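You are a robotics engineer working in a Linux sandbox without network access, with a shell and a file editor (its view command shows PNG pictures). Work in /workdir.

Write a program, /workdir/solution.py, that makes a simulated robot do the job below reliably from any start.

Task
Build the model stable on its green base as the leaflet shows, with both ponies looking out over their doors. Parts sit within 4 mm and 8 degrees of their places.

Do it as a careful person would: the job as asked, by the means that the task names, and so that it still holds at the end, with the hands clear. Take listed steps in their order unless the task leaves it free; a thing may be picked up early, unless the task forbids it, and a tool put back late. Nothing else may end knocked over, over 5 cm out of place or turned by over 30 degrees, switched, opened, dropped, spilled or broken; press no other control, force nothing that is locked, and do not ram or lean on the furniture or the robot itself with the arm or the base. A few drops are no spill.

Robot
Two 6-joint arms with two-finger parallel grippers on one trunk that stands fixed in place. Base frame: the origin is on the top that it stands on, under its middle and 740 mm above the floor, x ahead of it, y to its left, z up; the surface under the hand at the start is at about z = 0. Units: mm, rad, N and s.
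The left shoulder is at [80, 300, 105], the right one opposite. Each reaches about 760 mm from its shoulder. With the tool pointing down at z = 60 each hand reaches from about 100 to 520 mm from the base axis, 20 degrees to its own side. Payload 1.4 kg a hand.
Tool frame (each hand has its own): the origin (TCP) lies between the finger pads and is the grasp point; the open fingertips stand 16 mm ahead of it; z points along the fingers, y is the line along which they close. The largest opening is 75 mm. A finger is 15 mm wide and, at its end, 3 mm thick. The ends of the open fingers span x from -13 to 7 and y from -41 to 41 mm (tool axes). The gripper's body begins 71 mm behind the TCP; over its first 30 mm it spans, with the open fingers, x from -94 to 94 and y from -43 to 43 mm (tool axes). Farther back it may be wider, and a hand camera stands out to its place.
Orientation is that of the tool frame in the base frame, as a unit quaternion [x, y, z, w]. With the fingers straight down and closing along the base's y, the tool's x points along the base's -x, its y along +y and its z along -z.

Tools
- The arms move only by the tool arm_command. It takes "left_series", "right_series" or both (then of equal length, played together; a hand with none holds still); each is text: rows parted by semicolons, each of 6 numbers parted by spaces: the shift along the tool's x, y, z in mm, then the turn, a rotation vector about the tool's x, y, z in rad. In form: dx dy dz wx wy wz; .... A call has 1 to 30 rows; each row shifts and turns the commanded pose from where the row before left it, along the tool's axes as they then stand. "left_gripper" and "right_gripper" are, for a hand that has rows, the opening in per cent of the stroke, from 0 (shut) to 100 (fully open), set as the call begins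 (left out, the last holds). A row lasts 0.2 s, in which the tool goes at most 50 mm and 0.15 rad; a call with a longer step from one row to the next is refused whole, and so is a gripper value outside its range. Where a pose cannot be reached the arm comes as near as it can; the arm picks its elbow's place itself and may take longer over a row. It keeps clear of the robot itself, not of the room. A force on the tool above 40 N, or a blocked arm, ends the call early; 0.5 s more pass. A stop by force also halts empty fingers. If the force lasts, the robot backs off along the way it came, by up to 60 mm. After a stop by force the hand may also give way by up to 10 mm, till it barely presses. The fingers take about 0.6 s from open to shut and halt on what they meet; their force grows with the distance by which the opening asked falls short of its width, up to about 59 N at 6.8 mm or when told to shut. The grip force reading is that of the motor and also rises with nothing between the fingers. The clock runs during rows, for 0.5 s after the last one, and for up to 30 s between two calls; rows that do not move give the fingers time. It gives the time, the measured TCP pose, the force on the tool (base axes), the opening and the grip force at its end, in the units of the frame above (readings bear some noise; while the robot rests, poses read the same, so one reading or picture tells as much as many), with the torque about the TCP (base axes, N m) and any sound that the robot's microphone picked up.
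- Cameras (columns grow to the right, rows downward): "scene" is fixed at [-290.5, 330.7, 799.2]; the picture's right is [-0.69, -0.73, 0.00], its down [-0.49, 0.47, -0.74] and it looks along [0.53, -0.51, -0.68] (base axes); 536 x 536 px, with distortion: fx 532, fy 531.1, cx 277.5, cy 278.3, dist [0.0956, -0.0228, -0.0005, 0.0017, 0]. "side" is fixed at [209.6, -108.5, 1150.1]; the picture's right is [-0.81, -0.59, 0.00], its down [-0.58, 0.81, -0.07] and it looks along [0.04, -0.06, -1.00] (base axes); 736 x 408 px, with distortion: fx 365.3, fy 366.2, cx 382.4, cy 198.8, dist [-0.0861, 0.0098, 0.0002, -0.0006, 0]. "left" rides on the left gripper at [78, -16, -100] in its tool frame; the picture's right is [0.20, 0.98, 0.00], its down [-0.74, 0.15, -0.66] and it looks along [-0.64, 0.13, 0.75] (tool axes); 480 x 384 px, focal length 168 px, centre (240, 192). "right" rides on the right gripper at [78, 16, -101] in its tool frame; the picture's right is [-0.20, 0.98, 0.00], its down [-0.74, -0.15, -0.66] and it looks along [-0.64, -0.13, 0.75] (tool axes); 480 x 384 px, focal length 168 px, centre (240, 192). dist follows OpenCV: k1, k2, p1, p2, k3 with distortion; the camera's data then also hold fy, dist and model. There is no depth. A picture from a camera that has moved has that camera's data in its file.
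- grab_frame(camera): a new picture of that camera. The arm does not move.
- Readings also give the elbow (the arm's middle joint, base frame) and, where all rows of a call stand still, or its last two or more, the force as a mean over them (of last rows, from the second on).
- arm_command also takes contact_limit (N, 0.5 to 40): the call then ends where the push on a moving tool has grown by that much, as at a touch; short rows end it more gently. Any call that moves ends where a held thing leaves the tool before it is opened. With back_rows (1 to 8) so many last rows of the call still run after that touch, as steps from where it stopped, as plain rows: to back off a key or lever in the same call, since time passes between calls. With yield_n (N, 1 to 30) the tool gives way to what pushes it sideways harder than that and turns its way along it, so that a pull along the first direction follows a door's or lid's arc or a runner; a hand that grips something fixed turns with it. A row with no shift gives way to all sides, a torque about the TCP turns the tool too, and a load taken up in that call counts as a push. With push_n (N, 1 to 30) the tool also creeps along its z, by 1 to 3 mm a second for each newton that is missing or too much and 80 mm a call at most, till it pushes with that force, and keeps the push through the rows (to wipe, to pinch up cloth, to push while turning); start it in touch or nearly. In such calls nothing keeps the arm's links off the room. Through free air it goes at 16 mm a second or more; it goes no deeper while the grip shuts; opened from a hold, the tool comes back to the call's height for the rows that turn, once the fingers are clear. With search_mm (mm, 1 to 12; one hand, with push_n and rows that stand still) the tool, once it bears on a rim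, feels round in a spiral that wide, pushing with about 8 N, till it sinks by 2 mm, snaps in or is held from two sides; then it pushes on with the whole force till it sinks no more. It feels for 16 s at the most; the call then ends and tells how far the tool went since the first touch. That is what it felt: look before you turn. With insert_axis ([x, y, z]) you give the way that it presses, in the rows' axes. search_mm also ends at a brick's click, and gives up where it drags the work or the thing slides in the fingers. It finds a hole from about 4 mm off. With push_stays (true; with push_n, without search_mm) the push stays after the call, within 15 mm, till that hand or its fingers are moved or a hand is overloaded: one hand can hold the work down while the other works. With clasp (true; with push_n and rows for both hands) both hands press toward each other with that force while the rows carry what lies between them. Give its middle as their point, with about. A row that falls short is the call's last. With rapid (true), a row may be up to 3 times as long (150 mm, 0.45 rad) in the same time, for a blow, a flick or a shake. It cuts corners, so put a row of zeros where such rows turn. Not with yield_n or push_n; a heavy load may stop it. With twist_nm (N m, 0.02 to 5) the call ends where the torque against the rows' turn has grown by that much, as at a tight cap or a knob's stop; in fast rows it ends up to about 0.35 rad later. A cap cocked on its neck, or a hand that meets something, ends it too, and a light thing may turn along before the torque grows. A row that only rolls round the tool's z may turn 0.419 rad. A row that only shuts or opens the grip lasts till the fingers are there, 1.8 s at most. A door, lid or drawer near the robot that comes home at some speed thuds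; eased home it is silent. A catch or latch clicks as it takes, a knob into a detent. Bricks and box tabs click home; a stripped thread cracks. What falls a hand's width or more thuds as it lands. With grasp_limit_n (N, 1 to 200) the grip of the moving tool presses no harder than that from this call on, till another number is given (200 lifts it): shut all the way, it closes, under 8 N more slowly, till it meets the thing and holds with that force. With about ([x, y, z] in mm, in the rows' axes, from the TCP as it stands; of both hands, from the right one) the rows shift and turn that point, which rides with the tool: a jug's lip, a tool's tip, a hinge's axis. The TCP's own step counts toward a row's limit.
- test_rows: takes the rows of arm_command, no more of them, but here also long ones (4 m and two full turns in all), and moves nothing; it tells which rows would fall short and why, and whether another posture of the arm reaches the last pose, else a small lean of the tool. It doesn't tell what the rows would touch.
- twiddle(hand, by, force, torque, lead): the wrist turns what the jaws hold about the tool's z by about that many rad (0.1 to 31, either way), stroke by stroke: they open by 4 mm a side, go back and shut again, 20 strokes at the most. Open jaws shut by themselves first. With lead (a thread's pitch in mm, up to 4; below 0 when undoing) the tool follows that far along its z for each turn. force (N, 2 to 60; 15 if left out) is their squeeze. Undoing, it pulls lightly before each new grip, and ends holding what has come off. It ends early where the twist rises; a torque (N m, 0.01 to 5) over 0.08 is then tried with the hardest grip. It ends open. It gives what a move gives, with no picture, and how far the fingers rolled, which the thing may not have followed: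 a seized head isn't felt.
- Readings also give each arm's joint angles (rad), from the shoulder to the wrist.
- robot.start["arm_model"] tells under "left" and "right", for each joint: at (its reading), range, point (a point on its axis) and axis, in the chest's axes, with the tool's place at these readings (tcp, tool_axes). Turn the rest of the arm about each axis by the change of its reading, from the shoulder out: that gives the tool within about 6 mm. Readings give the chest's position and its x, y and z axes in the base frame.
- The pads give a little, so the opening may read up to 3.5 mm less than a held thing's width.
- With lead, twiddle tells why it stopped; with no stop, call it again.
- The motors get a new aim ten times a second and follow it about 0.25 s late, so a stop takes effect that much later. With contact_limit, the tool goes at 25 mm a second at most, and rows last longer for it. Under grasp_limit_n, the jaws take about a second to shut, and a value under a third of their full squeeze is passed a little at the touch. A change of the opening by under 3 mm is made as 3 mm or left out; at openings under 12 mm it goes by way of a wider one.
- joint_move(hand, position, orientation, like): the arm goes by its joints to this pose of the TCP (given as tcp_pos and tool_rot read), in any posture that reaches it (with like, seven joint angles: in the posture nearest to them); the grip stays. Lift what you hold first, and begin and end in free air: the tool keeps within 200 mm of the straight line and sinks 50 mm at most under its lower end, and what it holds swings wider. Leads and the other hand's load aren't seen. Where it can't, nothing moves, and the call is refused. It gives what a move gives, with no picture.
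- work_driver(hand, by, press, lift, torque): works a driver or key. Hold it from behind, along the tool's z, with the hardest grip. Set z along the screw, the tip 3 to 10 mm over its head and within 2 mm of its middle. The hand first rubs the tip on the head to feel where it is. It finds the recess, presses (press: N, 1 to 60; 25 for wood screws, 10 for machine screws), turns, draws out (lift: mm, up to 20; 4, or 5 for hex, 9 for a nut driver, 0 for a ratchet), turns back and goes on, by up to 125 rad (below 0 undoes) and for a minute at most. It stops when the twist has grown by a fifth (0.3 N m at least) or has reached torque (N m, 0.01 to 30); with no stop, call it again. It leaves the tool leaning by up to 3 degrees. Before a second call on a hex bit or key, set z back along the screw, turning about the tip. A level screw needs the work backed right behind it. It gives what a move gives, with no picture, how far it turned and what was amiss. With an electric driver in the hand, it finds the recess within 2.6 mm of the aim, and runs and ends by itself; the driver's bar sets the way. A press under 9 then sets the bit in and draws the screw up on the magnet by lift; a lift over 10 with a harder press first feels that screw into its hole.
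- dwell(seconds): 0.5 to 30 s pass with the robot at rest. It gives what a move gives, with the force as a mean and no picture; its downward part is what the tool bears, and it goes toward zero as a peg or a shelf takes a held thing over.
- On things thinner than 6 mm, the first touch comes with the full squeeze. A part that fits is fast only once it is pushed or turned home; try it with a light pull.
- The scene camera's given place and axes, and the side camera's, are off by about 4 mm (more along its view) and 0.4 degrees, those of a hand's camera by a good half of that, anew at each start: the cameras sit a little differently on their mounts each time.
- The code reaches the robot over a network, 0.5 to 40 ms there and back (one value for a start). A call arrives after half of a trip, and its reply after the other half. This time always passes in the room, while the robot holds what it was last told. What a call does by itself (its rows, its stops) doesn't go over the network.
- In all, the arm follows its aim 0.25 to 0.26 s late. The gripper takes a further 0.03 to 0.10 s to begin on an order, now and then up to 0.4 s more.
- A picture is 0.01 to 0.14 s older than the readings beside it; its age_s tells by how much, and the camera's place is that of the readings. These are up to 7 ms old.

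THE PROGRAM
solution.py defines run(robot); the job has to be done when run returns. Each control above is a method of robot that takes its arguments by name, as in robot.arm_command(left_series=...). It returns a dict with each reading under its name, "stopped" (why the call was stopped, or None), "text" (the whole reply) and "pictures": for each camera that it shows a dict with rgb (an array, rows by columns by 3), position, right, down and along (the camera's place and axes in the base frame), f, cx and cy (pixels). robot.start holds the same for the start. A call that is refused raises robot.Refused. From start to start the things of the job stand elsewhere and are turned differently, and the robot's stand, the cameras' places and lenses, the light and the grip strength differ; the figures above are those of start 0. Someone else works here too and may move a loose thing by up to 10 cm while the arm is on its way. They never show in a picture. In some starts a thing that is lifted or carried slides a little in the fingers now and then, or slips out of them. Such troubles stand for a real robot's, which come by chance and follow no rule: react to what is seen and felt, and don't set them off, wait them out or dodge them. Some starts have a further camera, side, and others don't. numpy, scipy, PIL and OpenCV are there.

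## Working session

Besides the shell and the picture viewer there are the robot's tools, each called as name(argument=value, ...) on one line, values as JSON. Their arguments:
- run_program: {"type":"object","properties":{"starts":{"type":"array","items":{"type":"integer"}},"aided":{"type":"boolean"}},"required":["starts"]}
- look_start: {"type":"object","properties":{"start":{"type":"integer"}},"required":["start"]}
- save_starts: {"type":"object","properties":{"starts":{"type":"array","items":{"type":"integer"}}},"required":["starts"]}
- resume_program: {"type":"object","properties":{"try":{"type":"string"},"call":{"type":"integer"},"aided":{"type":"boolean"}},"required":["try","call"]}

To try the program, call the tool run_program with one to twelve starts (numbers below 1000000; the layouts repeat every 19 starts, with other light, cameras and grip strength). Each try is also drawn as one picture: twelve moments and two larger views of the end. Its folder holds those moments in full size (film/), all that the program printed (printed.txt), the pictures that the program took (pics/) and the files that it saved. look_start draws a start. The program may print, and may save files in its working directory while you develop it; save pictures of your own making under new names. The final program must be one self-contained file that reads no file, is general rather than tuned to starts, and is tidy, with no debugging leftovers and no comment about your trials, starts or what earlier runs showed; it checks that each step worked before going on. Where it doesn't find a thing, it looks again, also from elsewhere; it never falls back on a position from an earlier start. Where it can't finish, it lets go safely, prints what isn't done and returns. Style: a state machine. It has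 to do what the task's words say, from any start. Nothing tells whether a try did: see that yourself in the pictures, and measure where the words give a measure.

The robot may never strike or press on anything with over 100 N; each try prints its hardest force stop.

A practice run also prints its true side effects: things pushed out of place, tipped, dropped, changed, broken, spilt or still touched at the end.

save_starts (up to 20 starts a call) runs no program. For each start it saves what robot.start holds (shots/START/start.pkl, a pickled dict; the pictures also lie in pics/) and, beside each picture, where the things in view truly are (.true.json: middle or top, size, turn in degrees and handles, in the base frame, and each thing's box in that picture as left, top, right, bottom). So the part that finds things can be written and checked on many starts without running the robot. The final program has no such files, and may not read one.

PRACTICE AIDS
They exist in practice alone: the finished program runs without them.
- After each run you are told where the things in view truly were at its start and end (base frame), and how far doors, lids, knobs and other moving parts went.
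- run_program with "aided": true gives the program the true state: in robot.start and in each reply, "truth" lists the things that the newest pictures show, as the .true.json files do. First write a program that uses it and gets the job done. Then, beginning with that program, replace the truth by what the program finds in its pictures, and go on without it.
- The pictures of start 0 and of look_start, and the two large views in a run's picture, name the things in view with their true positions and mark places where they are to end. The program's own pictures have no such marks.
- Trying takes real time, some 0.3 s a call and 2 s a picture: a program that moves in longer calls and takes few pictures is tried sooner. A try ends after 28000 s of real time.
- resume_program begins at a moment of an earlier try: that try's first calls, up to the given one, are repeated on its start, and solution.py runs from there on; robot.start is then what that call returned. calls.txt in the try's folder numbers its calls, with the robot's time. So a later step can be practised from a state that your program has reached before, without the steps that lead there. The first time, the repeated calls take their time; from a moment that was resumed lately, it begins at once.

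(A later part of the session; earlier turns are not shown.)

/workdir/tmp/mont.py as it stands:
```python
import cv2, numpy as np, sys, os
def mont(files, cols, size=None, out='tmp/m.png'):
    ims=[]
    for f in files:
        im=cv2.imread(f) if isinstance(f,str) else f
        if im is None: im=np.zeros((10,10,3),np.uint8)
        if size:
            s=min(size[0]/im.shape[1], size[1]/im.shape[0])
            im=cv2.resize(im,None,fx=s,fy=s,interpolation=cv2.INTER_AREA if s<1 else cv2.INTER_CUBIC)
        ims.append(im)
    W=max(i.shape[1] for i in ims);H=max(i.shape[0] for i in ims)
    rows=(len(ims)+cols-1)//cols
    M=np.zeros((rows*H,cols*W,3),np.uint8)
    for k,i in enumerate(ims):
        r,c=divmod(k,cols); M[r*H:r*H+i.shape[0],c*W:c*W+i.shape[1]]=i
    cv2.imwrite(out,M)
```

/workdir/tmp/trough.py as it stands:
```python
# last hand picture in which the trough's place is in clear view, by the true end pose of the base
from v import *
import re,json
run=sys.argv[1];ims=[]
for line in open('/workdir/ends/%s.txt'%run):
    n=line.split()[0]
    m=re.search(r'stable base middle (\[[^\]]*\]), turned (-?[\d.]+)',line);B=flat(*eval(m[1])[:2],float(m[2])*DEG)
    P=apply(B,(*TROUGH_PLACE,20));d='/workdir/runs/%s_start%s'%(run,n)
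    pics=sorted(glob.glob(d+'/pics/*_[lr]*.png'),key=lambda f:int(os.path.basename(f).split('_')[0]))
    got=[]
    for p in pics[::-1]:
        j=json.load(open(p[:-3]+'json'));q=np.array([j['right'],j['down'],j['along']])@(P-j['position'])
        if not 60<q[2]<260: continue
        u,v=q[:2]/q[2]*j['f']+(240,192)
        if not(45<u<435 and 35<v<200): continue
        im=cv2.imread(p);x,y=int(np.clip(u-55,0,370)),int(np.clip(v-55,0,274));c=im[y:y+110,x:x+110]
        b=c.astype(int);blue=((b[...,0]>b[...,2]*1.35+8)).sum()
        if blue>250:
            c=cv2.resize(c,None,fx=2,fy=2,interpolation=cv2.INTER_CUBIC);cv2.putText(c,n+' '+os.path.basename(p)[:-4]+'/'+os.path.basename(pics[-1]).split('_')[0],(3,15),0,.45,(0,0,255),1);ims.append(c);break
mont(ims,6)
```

View /workdir/tmp/e0.png

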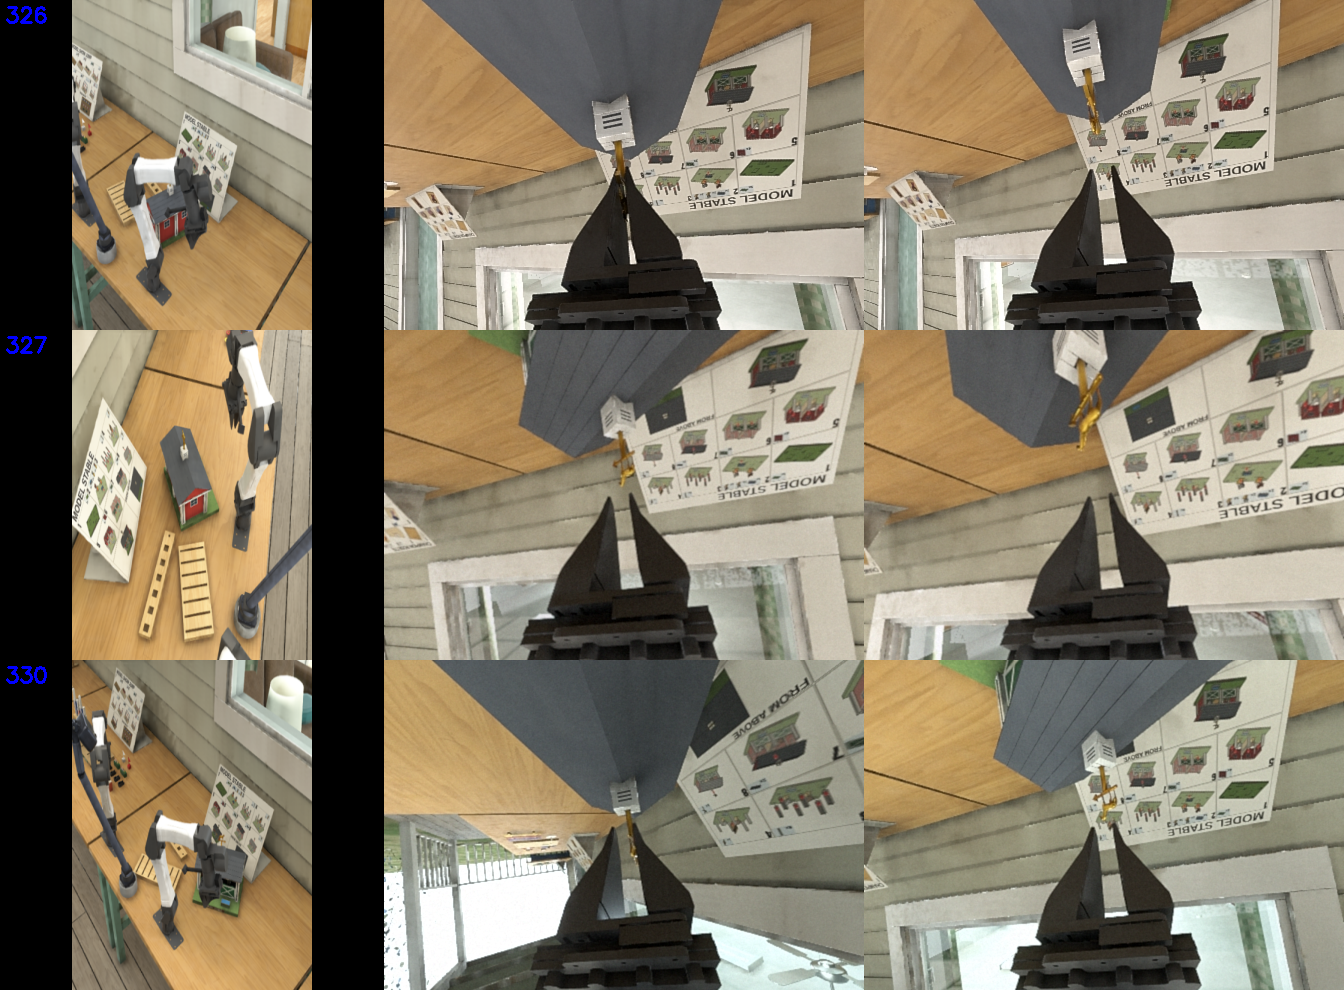

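View /workdir/tmp/e1.png

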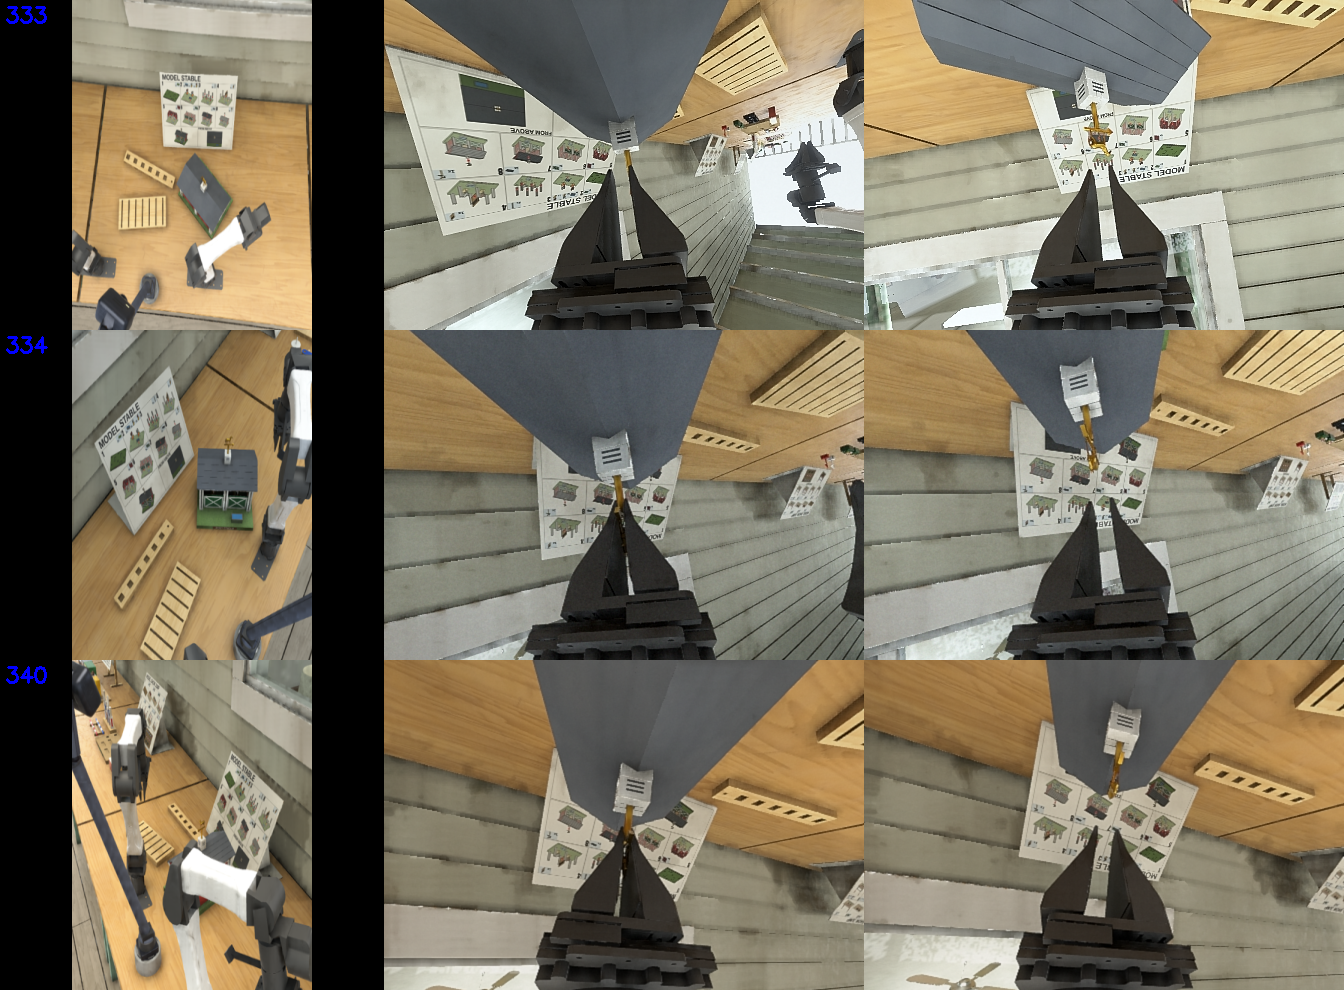

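View /workdir/tmp/m.png

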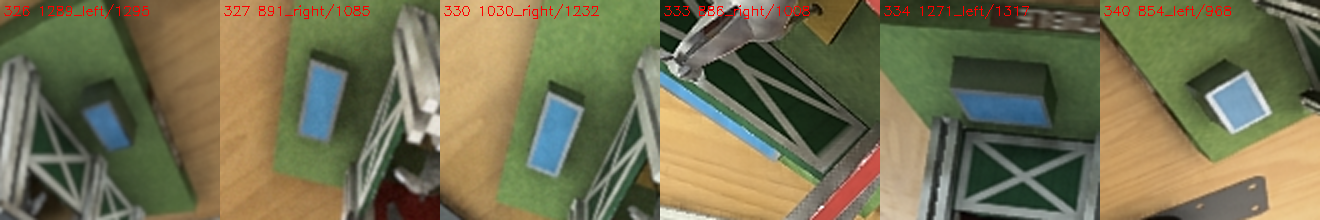

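run_program(starts=[323,325,328,329,332,335])

```text
start 323: the program ran to its end; ended at 2002 s after 1177 calls; force stops 0; side effects: none; picture: runs/044_start323/film.png
truly, at the start (base frame, mm): stable base middle [253.0, -212.0, 8.0], turned 2.0 degrees; grooved post middle [440.0, 147.0, 64.0], turned -87.0 degrees; grooved post middle [443.0, 100.0, 64.0], turned -87.0 degrees; grooved post middle [446.0, 52.0, 64.0], turned -87.0 degrees; grooved post middle [448.0, 4.0, 64.0], turned -87.0 degrees; grooved post middle [451.0, -44.0, 64.0], turned -87.0 degrees; grooved post middle [454.0, -92.0, 64.0], turned -87.0 degrees; red wall middle [263.0, 182.0, 55.0], turned -9.0 degrees; red wall middle [257.0, 143.0, 55.0], turned -9.0 degrees; red wall middle [250.0, 105.0, 55.0], turned -9.0 degrees; red wall middle [244.0, 66.0, 55.0], turned -9.0 degrees; stall divider middle [238.0, 28.0, 55.0], turned -9.0 degrees; green half door middle [231.0, -11.0, 33.0], turned -9.0 degrees; green half door middle [225.0, -49.0, 33.0], turned -9.0 degrees; brown pony middle [75.0, -598.0, 39.0], turned 6.0 degrees; grey pony middle [120.0, -403.0, 39.0], turned 29.0 degrees
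truly, at the end (base frame, mm): stable base middle [295.0, -223.0, 8.0], turned -21.0 degrees; grooved post middle [181.0, -212.0, 63.0], turned 159.0 degrees; grooved post middle [284.0, -251.0, 63.0], turned -21.0 degrees; grooved post middle [220.0, -109.0, 63.0], turned -21.0 degrees; grooved post middle [323.0, -148.0, 63.0], turned -111.0 degrees; grooved post middle [387.0, -290.0, 63.0], turned 159.0 degrees; grooved post middle [426.0, -188.0, 63.0], turned 159.0 degrees; red wall middle [201.0, -160.0, 66.0], turned -111.0 degrees; red wall middle [272.0, -129.0, 66.0], turned -21.0 degrees; red wall middle [374.0, -168.0, 66.0], turned -21.0 degrees; red wall middle [407.0, -238.0, 66.0], turned 69.0 degrees; stall divider middle [304.0, -199.0, 66.0], turned 69.0 degrees; green half door middle [233.0, -232.0, 44.0], turned -21.0 degrees; green half door middle [335.0, -270.0, 44.0], turned -21.0 degrees; brown pony middle [250.0, -185.0, 51.0], turned -111.0 degrees; grey pony middle [353.0, -224.0, 51.0], turned -111.0 degrees
The stable is built.

start 325: the program ran to its end; ended at 1446 s after 927 calls; force stops 0; side effects: none; picture: runs/044_start325/film.png
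truly, at the start (base frame, mm): stable base middle [320.0, 210.0, 8.0], turned -176.0 degrees; grooved post middle [436.0, 710.0, 64.0], turned -94.0 degrees; grooved post middle [433.0, 662.0, 64.0], turned -94.0 degrees; grooved post middle [429.0, 614.0, 64.0], turned -94.0 degrees; grooved post middle [425.0, 566.0, 64.0], turned -94.0 degrees; grooved post middle [422.0, 518.0, 64.0], turned -94.0 degrees; grooved post middle [418.0, 471.0, 64.0], turned -94.0 degrees; red wall middle [212.0, 676.0, 55.0], turned 12.0 degrees; red wall middle [221.0, 638.0, 55.0], turned 12.0 degrees; red wall middle [229.0, 599.0, 55.0], turned 12.0 degrees; red wall middle [237.0, 561.0, 55.0], turned 12.0 degrees; stall divider middle [245.0, 523.0, 55.0], turned 12.0 degrees; green half door middle [253.0, 485.0, 33.0], turned 12.0 degrees; green half door middle [261.0, 447.0, 33.0], turned 12.0 degrees; brown pony middle [119.0, -109.0, 39.0], turned -122.0 degrees; grey pony middle [112.0, 44.0, 39.0], turned 35.0 degrees
truly, at the end (base frame, mm): stable base middle [304.0, 207.0, 8.0], turned -160.0 degrees; grooved post middle [190.0, 199.0, 63.0], turned -160.0 degrees; grooved post middle [294.0, 236.0, 63.0], turned -160.0 degrees; grooved post middle [228.0, 95.0, 63.0], turned 110.0 degrees; grooved post middle [331.0, 132.0, 63.0], turned 110.0 degrees; grooved post middle [397.0, 273.0, 63.0], turned -160.0 degrees; grooved post middle [435.0, 169.0, 63.0], turned -160.0 degrees; red wall middle [209.0, 147.0, 66.0], turned -70.0 degrees; red wall middle [280.0, 114.0, 66.0], turned 20.0 degrees; red wall middle [383.0, 151.0, 66.0], turned 20.0 degrees; red wall middle [416.0, 221.0, 66.0], turned -70.0 degrees; stall divider middle [312.0, 184.0, 66.0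], turned -71.0 degrees; green half door middle [242.0, 217.0, 44.0], turned 20.0 degrees; green half door middle [345.0, 254.0, 44.0], turned 19.0 degrees; brown pony middle [363.0, 208.0, 51.0], turned 110.0 degrees; grey pony middle [259.0, 170.0, 51.0], turned 110.0 degrees
The stable is built.

start 328: the program ran to its end; ended at 1355 s after 841 calls; force stops 0; side effects: none; picture: runs/044_start328/film.png
truly, at the start (base frame, mm): stable base middle [269.0, 246.0, 8.0], turned -89.0 degrees; grooved post middle [487.0, 667.0, 64.0], turned -104.0 degrees; grooved post middle [475.0, 621.0, 64.0], turned -104.0 degrees; grooved post middle [463.0, 574.0, 64.0], turned -104.0 degrees; grooved post middle [451.0, 528.0, 64.0], turned -104.0 degrees; grooved post middle [439.0, 481.0, 64.0], turned -104.0 degrees; grooved post middle [427.0, 435.0, 64.0], turned -104.0 degrees; red wall middle [159.0, 683.0, 55.0], turned 32.0 degrees; red wall middle [180.0, 650.0, 55.0], turned 32.0 degrees; red wall middle [197.0, 621.0, 55.0], turned 32.0 degrees; red wall middle [222.0, 584.0, 55.0], turned 32.0 degrees; stall divider middle [243.0, 551.0, 55.0], turned 32.0 degrees; green half door middle [264.0, 518.0, 33.0], turned 32.0 degrees; green half door middle [285.0, 486.0, 33.0], turned 32.0 degrees; brown pony middle [163.0, 67.0, 39.0], turned 176.0 degrees; grey pony middle [342.0, 3.0, 39.0], turned -166.0 degrees
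truly, at the end (base frame, mm): stable base middle [297.0, 201.0, 8.0], turned -61.0 degrees; grooved post middle [216.0, 283.0, 63.0], turned -151.0 degrees; grooved post middle [270.0, 187.0, 63.0], turned 119.0 degrees; grooved post middle [312.0, 336.0, 63.0], turned -151.0 degrees; grooved post middle [366.0, 240.0, 63.0], turned -151.0 degrees; grooved post middle [324.0, 91.0, 63.0], turned 120.0 degrees; grooved post middle [420.0, 144.0, 63.0], turned 119.0 degrees; red wall middle [265.0, 310.0, 66.0], turned 29.0 degrees; red wall middle [339.0, 288.0, 66.0], turned -61.0 degrees; red wall middle [393.0, 193.0, 66.0], turned -60.0 degrees; red wall middle [372.0, 118.0, 66.0], turned 29.0 degrees; stall divider middle [319.0, 214.0, 66.0], turned 29.0 degrees; green half door middle [243.0, 235.0, 44.0], turned -61.0 degrees; green half door middle [298.0, 138.0, 44.0], turned -61.0 degrees; brown pony middle [287.0, 259.0, 51.0], turned -150.0 degrees; grey pony middle [341.0, 163.0, 51.0], turned -151.0 degrees
The stable is built.

start 329: the program ran to its end; ended at 1759 s after 1072 calls; force stops 0; side effects: none; picture: runs/044_start329/film.png
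truly, at the start (base frame, mm): stable base middle [291.0, -253.0, 8.0], turned -89.0 degrees; grooved post middle [407.0, 237.0, 64.0], turned -80.0 degrees; grooved post middle [415.0, 189.0, 64.0], turned -80.0 degrees; grooved post middle [423.0, 142.0, 64.0], turned -80.0 degrees; grooved post middle [431.0, 95.0, 64.0], turned -80.0 degrees; grooved post middle [439.0, 47.0, 64.0], turned -80.0 degrees; grooved post middle [447.0, 0.0, 64.0], turned -80.0 degrees; red wall middle [260.0, 180.0, 55.0], turned -3.0 degrees; red wall middle [258.0, 141.0, 55.0], turned -3.0 degrees; red wall middle [255.0, 102.0, 55.0], turned -3.0 degrees; red wall middle [253.0, 63.0, 55.0], turned -3.0 degrees; stall divider middle [251.0, 24.0, 55.0], turned -3.0 degrees; green half door middle [249.0, -15.0, 33.0], turned -3.0 degrees; green half door middle [246.0, -54.0, 33.0], turned -3.0 degrees; brown pony middle [190.0, -448.0, 39.0], turned -78.0 degrees; grey pony middle [301.0, -583.0, 39.0], turned 142.0 degrees
truly, at the end (base frame, mm): stable base middle [294.0, -270.0, 8.0], turned -135.0 degrees; grooved post middle [195.0, -327.0, 63.0], turned -135.0 degrees; grooved post middle [273.0, -249.0, 63.0], turned 135.0 degrees; grooved post middle [273.0, -404.0, 63.0], turned -135.0 degrees; grooved post middle [351.0, -326.0, 63.0], turned -135.0 degrees; grooved post middle [351.0, -171.0, 63.0], turned -135.0 degrees; grooved post middle [429.0, -248.0, 63.0], turned -135.0 degrees; red wall middle [235.0, -366.0, 66.0], turned -45.0 degrees; red wall middle [313.0, -365.0, 66.0], turned 45.0 degrees; red wall middle [390.0, -287.0, 66.0], turned 45.0 degrees; red wall middle [390.0, -210.0, 66.0], turned -45.0 degrees; stall divider middle [313.0,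 -288.0, 66.0], turned -45.0 degrees; green half door middle [235.0, -287.0, 44.0], turned 45.0 degrees; green half door middle [312.0, -209.0, 44.0], turned 45.0 degrees; brown pony middle [347.0, -245.0, 51.0], turned 135.0 degrees; grey pony middle [270.0, -323.0, 51.0], turned 135.0 degrees
The stable is built.

start 332: the program ran to its end; ended at 1832 s after 1223 calls; force stops 0; side effects: none; picture: runs/044_start332/film.png
truly, at the start (base frame, mm): stable base middle [321.0, -255.0, 8.0], turned 178.0 degrees; grooved post middle [363.0, 157.0, 64.0], turned -66.0 degrees; grooved post middle [382.0, 113.0, 64.0], turned -66.0 degrees; grooved post middle [402.0, 69.0, 64.0], turned -66.0 degrees; grooved post middle [422.0, 25.0, 64.0], turned -66.0 degrees; grooved post middle [442.0, -18.0, 64.0], turned -66.0 degrees; grooved post middle [461.0, -62.0, 64.0], turned -66.0 degrees; red wall middle [138.0, 128.0, 55.0], turned 12.0 degrees; red wall middle [146.0, 90.0, 55.0], turned 12.0 degrees; red wall middle [154.0, 52.0, 55.0], turned 12.0 degrees; red wall middle [162.0, 14.0, 55.0], turned 12.0 degrees; stall divider middle [170.0, -25.0, 55.0], turned 12.0 degrees; green half door middle [178.0, -63.0, 33.0], turned 12.0 degrees; green half door middle [186.0, -101.0, 33.0], turned 12.0 degrees; brown pony middle [150.0, -437.0, 39.0], turned 101.0 degrees; grey pony middle [225.0, -553.0, 39.0], turned -62.0 degrees
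truly, at the end (base frame, mm): stable base middle [308.0, -263.0, 8.0], turned -133.0 degrees; grooved post middle [212.0, -323.0, 63.0], turned -133.0 degrees; grooved post middle [286.0, -243.0, 63.0], turned -43.0 degrees; grooved post middle [292.0, -398.0, 63.0], turned -133.0 degrees; grooved post middle [367.0, -317.0, 63.0], turned -43.0 degrees; grooved post middle [361.0, -162.0, 63.0], turned -43.0 degrees; grooved post middle [442.0, -236.0, 63.0], turned -43.0 degrees; red wall middle [252.0, -361.0, 66.0], turned -42.0 degrees; red wall middle [331.0, -357.0, 66.0], turned 47.0 degrees; red wall middle [404.0, -277.0, 66.0], turned 47.0 degrees; red wall middle [402.0, -199.0, 66.0], turned -43.0 degrees; stall divider middle [327.0, -280.0, 66.0], turned -43.0 degrees; green half door middle [249.0, -283.0, 44.0], turned 47.0 degrees; green half door middle [324.0, -202.0, 44.0], turned 47.0 degrees; brown pony middle [360.0, -236.0, 51.0], turned 137.0 degrees; grey pony middle [285.0, -317.0, 51.0], turned 137.0 degrees
The stable is built.

start 335: the program ran to its end; ended at 1549 s after 992 calls; force stops 0; side effects: none; picture: runs/044_start335/film.png
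truly, at the start (base frame, mm): stable base middle [271.0, -263.0, 8.0], turned 11.0 degrees; grooved post middle [449.0, 172.0, 64.0], turned -94.0 degrees; grooved post middle [446.0, 124.0, 64.0], turned -94.0 degrees; grooved post middle [443.0, 76.0, 64.0], turned -94.0 degrees; grooved post middle [439.0, 29.0, 64.0], turned -94.0 degrees; grooved post middle [436.0, -19.0, 64.0], turned -94.0 degrees; grooved post middle [433.0, -67.0, 64.0], turned -94.0 degrees; red wall middle [205.0, 143.0, 55.0], turned 19.0 degrees; red wall middle [218.0, 106.0, 55.0], turned 19.0 degrees; red wall middle [231.0, 70.0, 55.0], turned 19.0 degrees; red wall middle [244.0, 33.0, 55.0], turned 19.0 degrees; stall divider middle [256.0, -4.0, 55.0], turned 19.0 degrees; green half door middle [269.0, -41.0, 33.0], turned 19.0 degrees; green half door middle [282.0, -78.0, 33.0], turned 19.0 degrees; brown pony middle [475.0, -288.0, 39.0], turned 3.0 degrees; grey pony middle [271.0, -548.0, 39.0], turned -122.0 degrees
truly, at the end (base frame, mm): stable base middle [293.0, -258.0, 8.0], turned -23.0 degrees; grooved post middle [281.0, -286.0, 63.0], turned -113.0 degrees; grooved post middle [223.0, -141.0, 63.0], turned 157.0 degrees; grooved post middle [324.0, -185.0, 63.0], turned 157.0 degrees; grooved post middle [383.0, -329.0, 63.0], turned 157.0 degrees; grooved post middle [426.0, -227.0, 63.0], turned 157.0 degrees; red wall middle [201.0, -191.0, 66.0], turned 67.0 degrees; red wall middle [273.0, -163.0, 66.0], turned -23.0 degrees; red wall middle [375.0, -206.0, 66.0], turned -23.0 degrees; red wall middle [404.0, -277.0, 66.0], turned 67.0 degrees; stall divider middle [303.0, -235.0, 66.0], turned 67.0 degrees; green half door middle [230.0, -264.0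, 44.0], turned -23.0 degrees; green half door middle [332.0, -307.0, 44.0], turned -23.0 degrees; brown pony middle [250.0, -219.0, 51.0], turned -113.0 degrees; toy trough middle [315.0, -346.0, 22.0], turned -23.0 degrees; stable roof middle [303.0, -234.0, 151.0], turned -23.0 degrees
The stable is built.
```

```bash
cd /workdir; md5sum solution.py; cat > ends/044.txt <<E
323 stable base middle [295.0, -223.0, 8.0], turned -21.0 degrees; grooved post middle [181.0, -212.0, 63.0], turned 159.0 degrees; grooved post middle [284.0, -251.0, 63.0], turned -21.0 degrees; grooved post middle [220.0, -109.0, 63.0], turned -21.0 degrees; grooved post middle [323.0, -148.0, 63.0], turned -111.0 degrees; grooved post middle [387.0, -290.0, 63.0], turned 159.0 degrees; grooved post middle [426.0, -188.0, 63.0], turned 159.0 degrees; red wall middle [201.0, -160.0, 66.0], turned -111.0 degrees; red wall middle [272.0, -129.0, 66.0], turned -21.0 degrees; red wall middle [374.0, -168.0, 66.0], turned -21.0 degrees; red wall middle [407.0, -238.0, 66.0], turned 69.0 degrees; stall divider middle [304.0, -199.0, 66.0], turned 69.0 degrees; green half door middle [233.0, -232.0, 44.0], turned -21.0 degrees; green half door middle [335.0, -270.0, 44.0], turned -21.0 degrees; brown pony middle [250.0, -185.0, 51.0], turned -111.0 degrees; grey pony middle [353.0, -224.0, 51.0], turned -111.0 degrees
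325 stable base middle [304.0, 207.0, 8.0], turned -160.0 degrees; grooved post middle [190.0, 199.0, 63.0], turned -160.0 degrees; grooved post middle [294.0, 236.0, 63.0], turned -160.0 degrees; grooved post middle [228.0, 95.0, 63.0], turned 110.0 degrees; grooved post middle [331.0, 132.0, 63.0], turned 110.0 degrees; grooved post middle [397.0, 273.0, 63.0], turned -160.0 degrees; grooved post middle [435.0, 169.0, 63.0], turned -160.0 degrees; red wall middle [209.0, 147.0, 66.0], turned -70.0 degrees; red wall middle [280.0, 114.0, 66.0], turned 20.0 degrees; red wall middle [383.0, 151.0, 66.0], turned 20.0 degrees; red wall middle [416.0, 221.0, 66.0], turned -70.0 degrees; stall divider middle [312.0, 184.0, 66.0], turned -71.0 degrees; green half door middle [242.0, 217.0, 44.0], turned 20.0 degrees; green half door middle [345.0, 254.0, 44.0], turned 19.0 degrees; brown pony middle [363.0, 208.0, 51.0], turned 110.0 degrees; grey pony middle [259.0, 170.0, 51.0], turned 110.0 degrees
328 stable base middle [297.0, 201.0, 8.0], turned -61.0 degrees; grooved post middle [216.0, 283.0, 63.0], turned -151.0 degrees; grooved post middle [270.0, 187.0, 63.0], turned 119.0 degrees; grooved post middle [312.0, 336.0, 63.0], turned -151.0 degrees; grooved post middle [366.0, 240.0, 63.0], turned -151.0 degrees; grooved post middle [324.0, 91.0, 63.0], turned 120.0 degrees; grooved post middle [420.0, 144.0, 63.0], turned 119.0 degrees; red wall middle [265.0, 310.0, 66.0], turned 29.0 degrees; red wall middle [339.0, 288.0, 66.0], turned -61.0 degrees; red wall middle [393.0, 193.0, 66.0], turned -60.0 degrees; red wall middle [372.0, 118.0, 66.0], turned 29.0 degrees; stall divider middle [319.0, 214.0, 66.0], turned 29.0 degrees; green half door middle [243.0, 235.0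, 44.0], turned -61.0 degrees; green half door middle [298.0, 138.0, 44.0], turned -61.0 degrees; brown pony middle [287.0, 259.0, 51.0], turned -150.0 degrees; grey pony middle [341.0, 163.0, 51.0], turned -151.0 degrees
329 stable base middle [294.0, -270.0, 8.0], turned -135.0 degrees; grooved post middle [195.0, -327.0, 63.0], turned -135.0 degrees; grooved post middle [273.0, -249.0, 63.0], turned 135.0 degrees; grooved post middle [273.0, -404.0, 63.0], turned -135.0 degrees; grooved post middle [351.0, -326.0, 63.0], turned -135.0 degrees; grooved post middle [351.0, -171.0, 63.0], turned -135.0 degrees; grooved post middle [429.0, -248.0, 63.0], turned -135.0 degrees; red wall middle [235.0, -366.0, 66.0], turned -45.0 degrees; red wall middle [313.0, -365.0, 66.0], turned 45.0 degrees; red wall middle [390.0, -287.0, 66.0], turned 45.0 degrees; red wall middle [390.0, -210.0, 66.0], turned -45.0 degrees; stall divider middle [313.0, -288.0, 66.0], turned -45.0 degrees; green half door middle [235.0, -287.0, 44.0], turned 45.0 degrees; green half door middle [312.0, -209.0, 44.0], turned 45.0 degrees; brown pony middle [347.0, -245.0, 51.0], turned 135.0 degrees; grey pony middle [270.0, -323.0, 51.0], turned 135.0 degrees
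332 stable base middle [308.0, -263.0, 8.0], turned -133.0 degrees; grooved post middle [212.0, -323.0, 63.0], turned -133.0 degrees; grooved post middle [286.0, -243.0, 63.0], turned -43.0 degrees; grooved post middle [292.0, -398.0, 63.0], turned -133.0 degrees; grooved post middle [367.0, -317.0, 63.0], turned -43.0 degrees; grooved post middle [361.0, -162.0, 63.0], turned -43.0 degrees; grooved post middle [442.0, -236.0, 63.0], turned -43.0 degrees; red wall middle [252.0, -361.0, 66.0], turned -42.0 degrees; red wall middle [331.0, -357.0, 66.0], turned 47.0 degrees; red wall middle [404.0, -277.0, 66.0], turned 47.0 degrees; red wall middle [402.0, -199.0, 66.0], turned -43.0 degrees; stall divider middle [327.0, -280.0, 66.0], turned -43.0 degrees; green half door middle [249.0, -283.0, 44.0], turned 47.0 degrees; green half door middle [324.0, -202.0, 44.0], turned 47.0 degrees; brown pony middle [360.0, -236.0, 51.0], turned 137.0 degrees; grey pony middle [285.0, -317.0, 51.0], turned 137.0 degrees
335 stable base middle [293.0, -258.0, 8.0], turned -23.0 degrees; grooved post middle [281.0, -286.0, 63.0], turned -113.0 degrees; grooved post middle [223.0, -141.0, 63.0], turned 157.0 degrees; grooved post middle [324.0, -185.0, 63.0], turned 157.0 degrees; grooved post middle [383.0, -329.0, 63.0], turned 157.0 degrees; grooved post middle [426.0, -227.0, 63.0], turned 157.0 degrees; red wall middle [201.0, -191.0, 66.0], turned 67.0 degrees; red wall middle [273.0, -163.0, 66.0], turned -23.0 degrees; red wall middle [375.0, -206.0, 66.0], turned -23.0 degrees; red wall middle [404.0, -277.0, 66.0], turned 67.0 degrees; stall divider middle [303.0, -235.0, 66.0], turned 67.0 degrees; green half door middle [230.0, -264.0, 44.0], turned -23.0 degrees; green half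 door middle [332.0, -307.0, 44.0], turned -23.0 degrees; brown pony middle [250.0, -219.0, 51.0], turned -113.0 degrees; toy trough middle [315.0, -346.0, 22.0], turned -23.0 degrees; stable roof middle [303.0, -234.0, 151.0], turned -23.0 degrees
E
./r tmp/ends.py 044; ./r tmp/trough.py 044; ls runs | tail -7
```

```text
718fa2d970b65a885aa191ab883ce57f  solution.py
323 15 seats; worst 1.1 mm 0.0 deg
325 15 seats; worst 1.5 mm 1.0 deg
328 15 seats; worst 1.6 mm 1.0 deg
329 15 seats; worst 1.4 mm 0.0 deg
332 15 seats; worst 2.1 mm 1.0 deg
    toy trough [ 54.6 -72.4  22. ] 0.0
    stable roof [ -0.2  26.  151. ] 0.0
335 13 seats; worst 1.1 mm 0.0 deg
043_start340
044_start323
044_start325
044_start328
044_start329
044_start332
044_start335
```

View /workdir/tmp/e0.png

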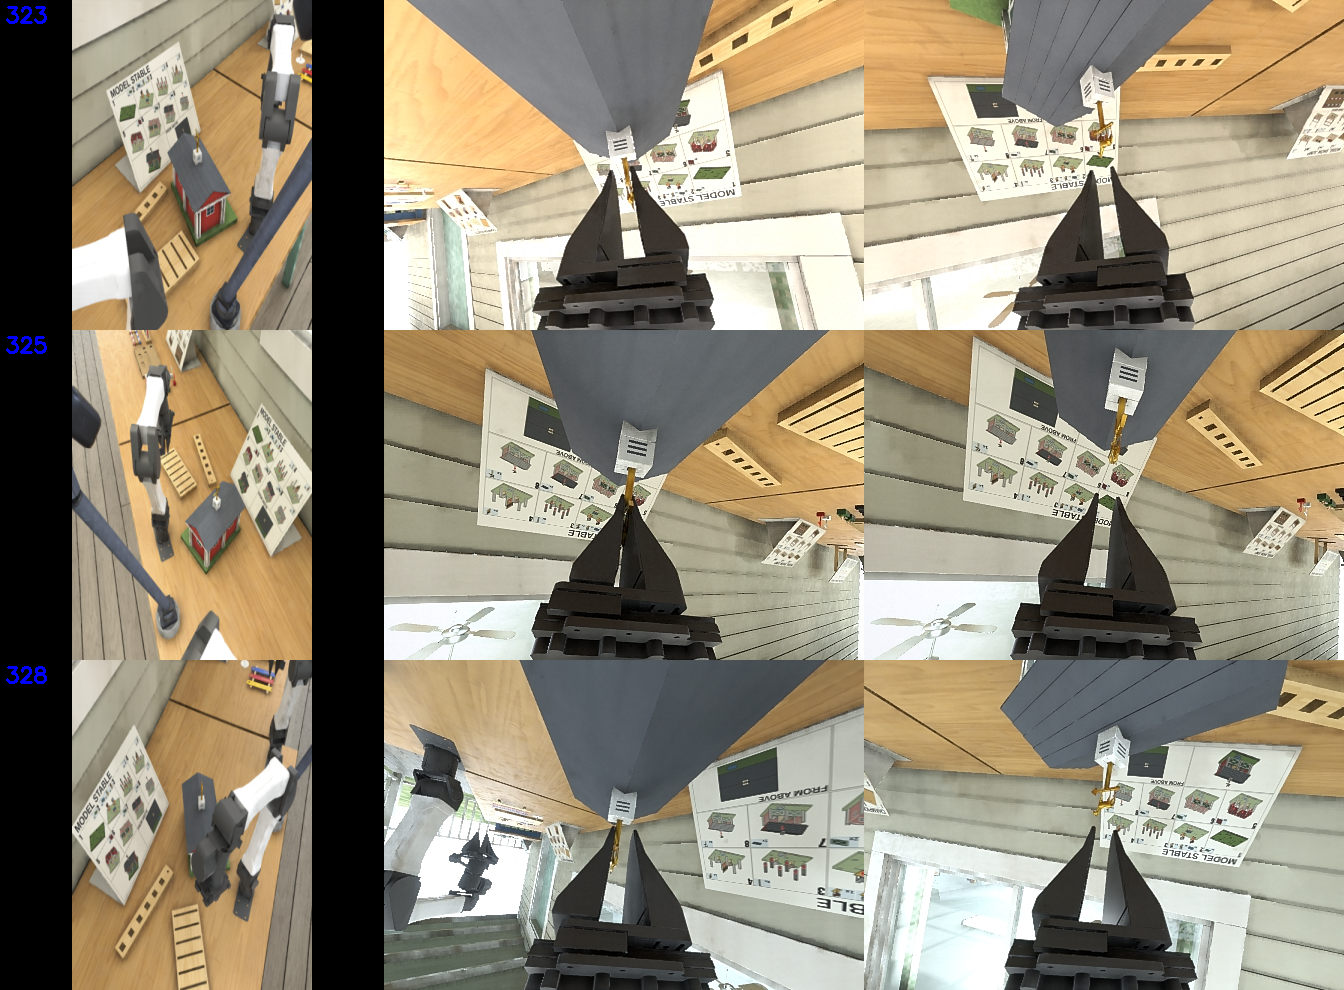

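View /workdir/tmp/e1.png

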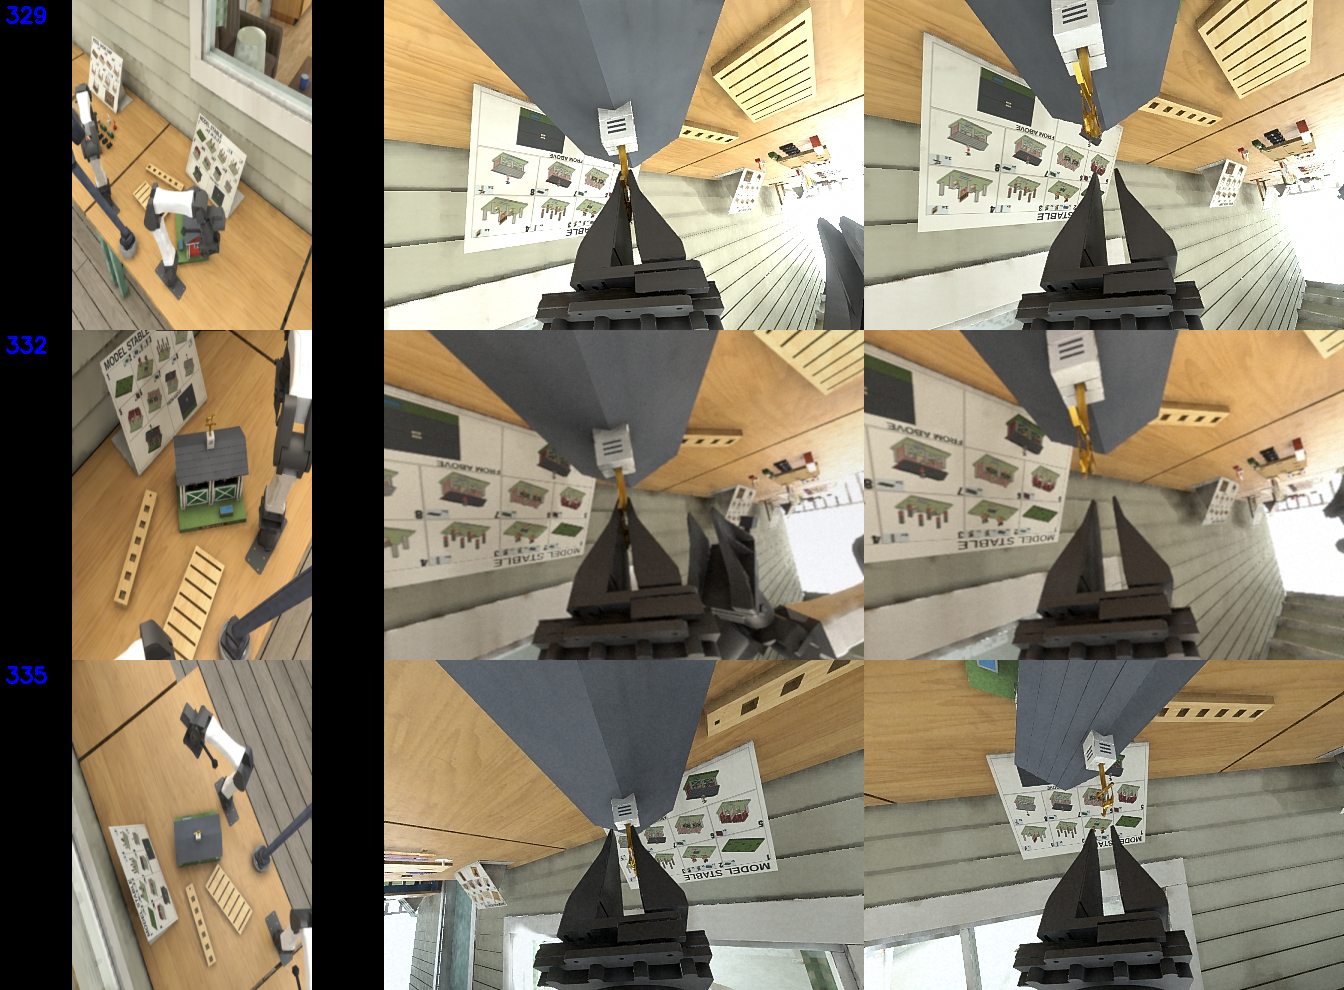

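View /workdir/tmp/m.png

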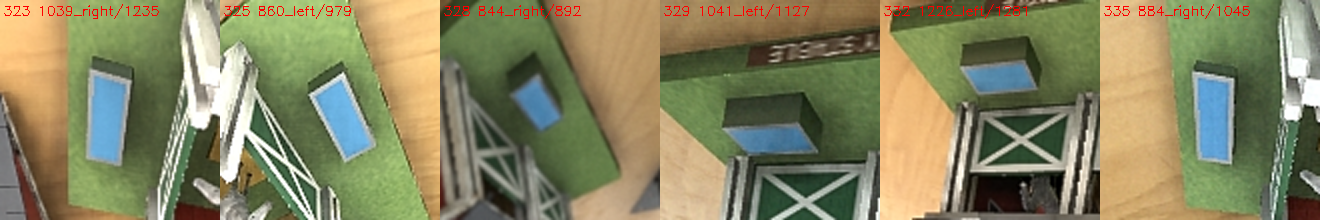

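View /workdir/runs/044_start335/film.png

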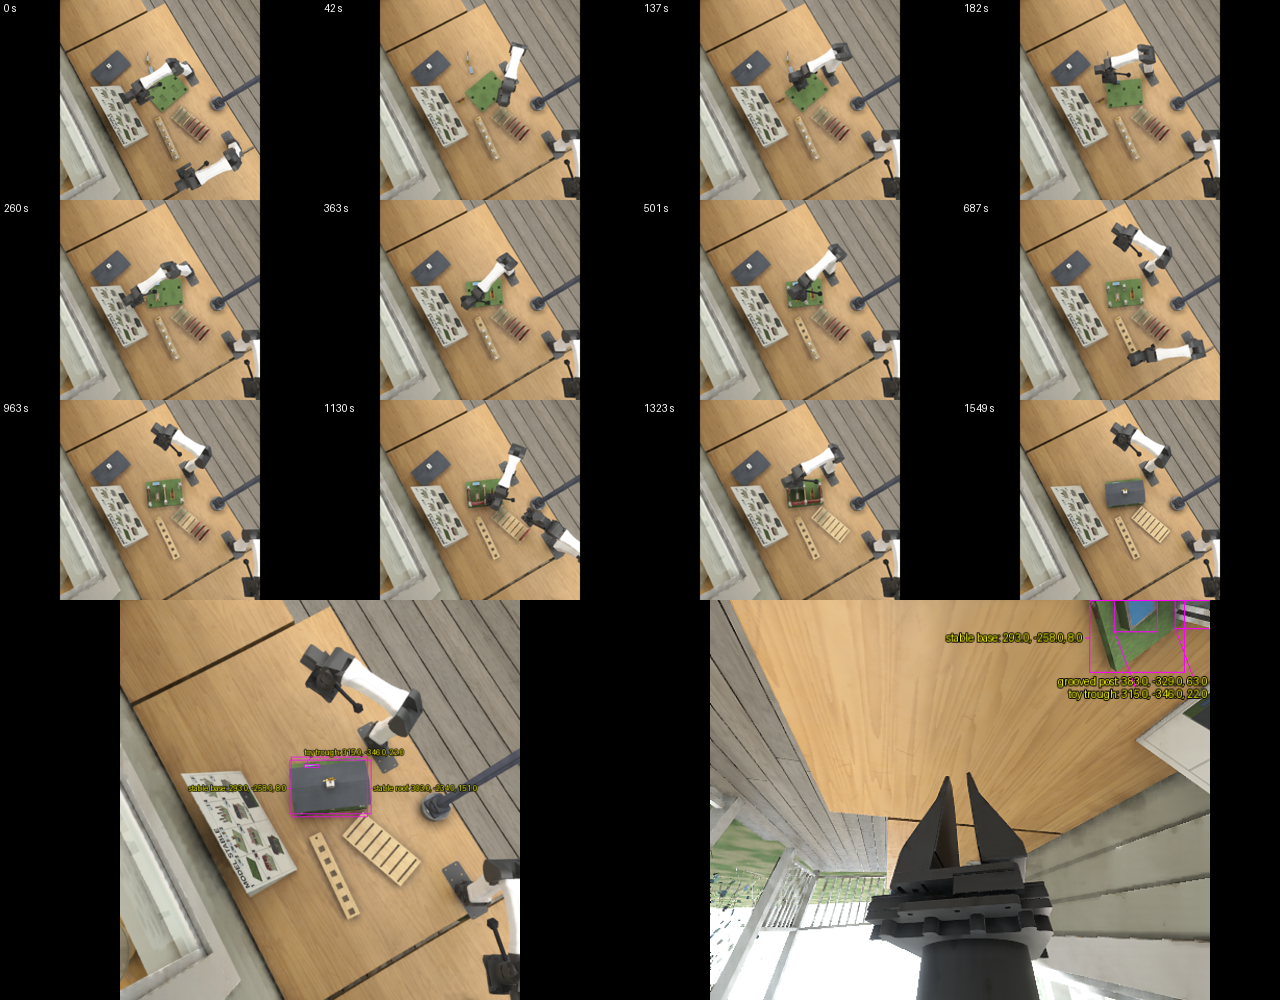

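```bash
cd /workdir; cat tmp/pics.py; ls runs/044_start335/pics | grep png | sort -n | tail -45 | tr '\n' ' '; ls runs/044_start335/film
python - <<E
import cv2,numpy as np,glob
for run in ('043','044'):
    ims=[]
    for d in sorted(glob.glob('/workdir/runs/%s_start*'%run)):
        im=cv2.imread(d+'/film.png');h=im.shape[0]
        c=im[600:].copy();cv2.putText(c,d[-3:],(5,25),0,.8,(255,255,255),2);ims.append(c)
        print(d,im.shape)
    w=max(i.shape[1] for i in ims)
    ims=[cv2.copyMakeBorder(i,0,0,0,w-i.shape[1],cv2.BORDER_CONSTANT) for i in ims]
    for k in (0,1): cv2.imwrite('/workdir/tmp/f%s_%d.png'%(run,k),np.vstack(ims[3*k:3*k+3]))
E
```

```text
import sys,cv2,glob,os,numpy as np
from mont import mont
d=sys.argv[1];a,b=map(int,sys.argv[2].split('-'));sc=float(sys.argv[3]) if len(sys.argv)>3 else .7;step=int(sys.argv[4]) if len(sys.argv)>4 else 1
ims=[]
for p in sorted(glob.glob('/workdir/runs/%s/pics/*.png'%d),key=lambda f:int(os.path.basename(f).split('_')[0])):
    n=os.path.basename(p)[:-4]
    if a<=int(n.split('_')[0])<=b:
        im=cv2.resize(cv2.imread(p)[:230,120:360],None,fx=sc,fy=sc,interpolation=cv2.INTER_AREA);cv2.putText(im,n[:n.index('_')+2],(3,15),0,.5,(255,0,0),2);ims.append(im)
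mont(ims[::step],int(1450/(240*sc)))
962_right.png 964_left.png 965_right.png 967_left.png 968_right.png 970_left.png 971_right.png 973_left.png 974_right.png 976_left.png 977_right.png 979_left.png 980_right.png 982_left.png 983_right.png 985_left.png 986_right.png 992_right.png 994_right.png 997_right.png 999_right.png 1001_right.png 1003_right.png 1007_right.png 1011_left.png 1013_left.png 1015_left.png 1016_left.png 1017_right.png 1019_left.png 1020_right.png 1022_left.png 1023_right.png 1025_left.png 1026_right.png 1028_left.png 1029_right.png 1031_left.png 1032_right.png 1034_left.png 1035_right.png 1037_left.png 1038_right.png 1043_right.png 1045_right.png 00_0s.png
01_42s.png
02_137s.png
03_182s.png
04_260s.png
05_363s.png
06_501s.png
07_687s.png
08_963s.png
09_1130s.png
10_1323s.png
11_1549s.png
/workdir/runs/043_start326 (1000, 1280, 3)
/workdir/runs/043_start327 (1000, 1280, 3)
/workdir/runs/043_start330 (1000, 1280, 3)
/workdir/runs/043_start333 (1000, 1280, 3)
/workdir/runs/043_start334 (1000, 1280, 3)
/workdir/runs/043_start340 (1000, 1280, 3)
/workdir/runs/044_start323 (1000, 1280, 3)
/workdir/runs/044_start325 (1000, 1280, 3)
/workdir/runs/044_start328 (1000, 1280, 3)
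/workdir/runs/044_start329 (1000, 1280, 3)
/workdir/runs/044_start332 (1000, 1280, 3)
/workdir/runs/044_start335 (1000, 1280, 3)
```

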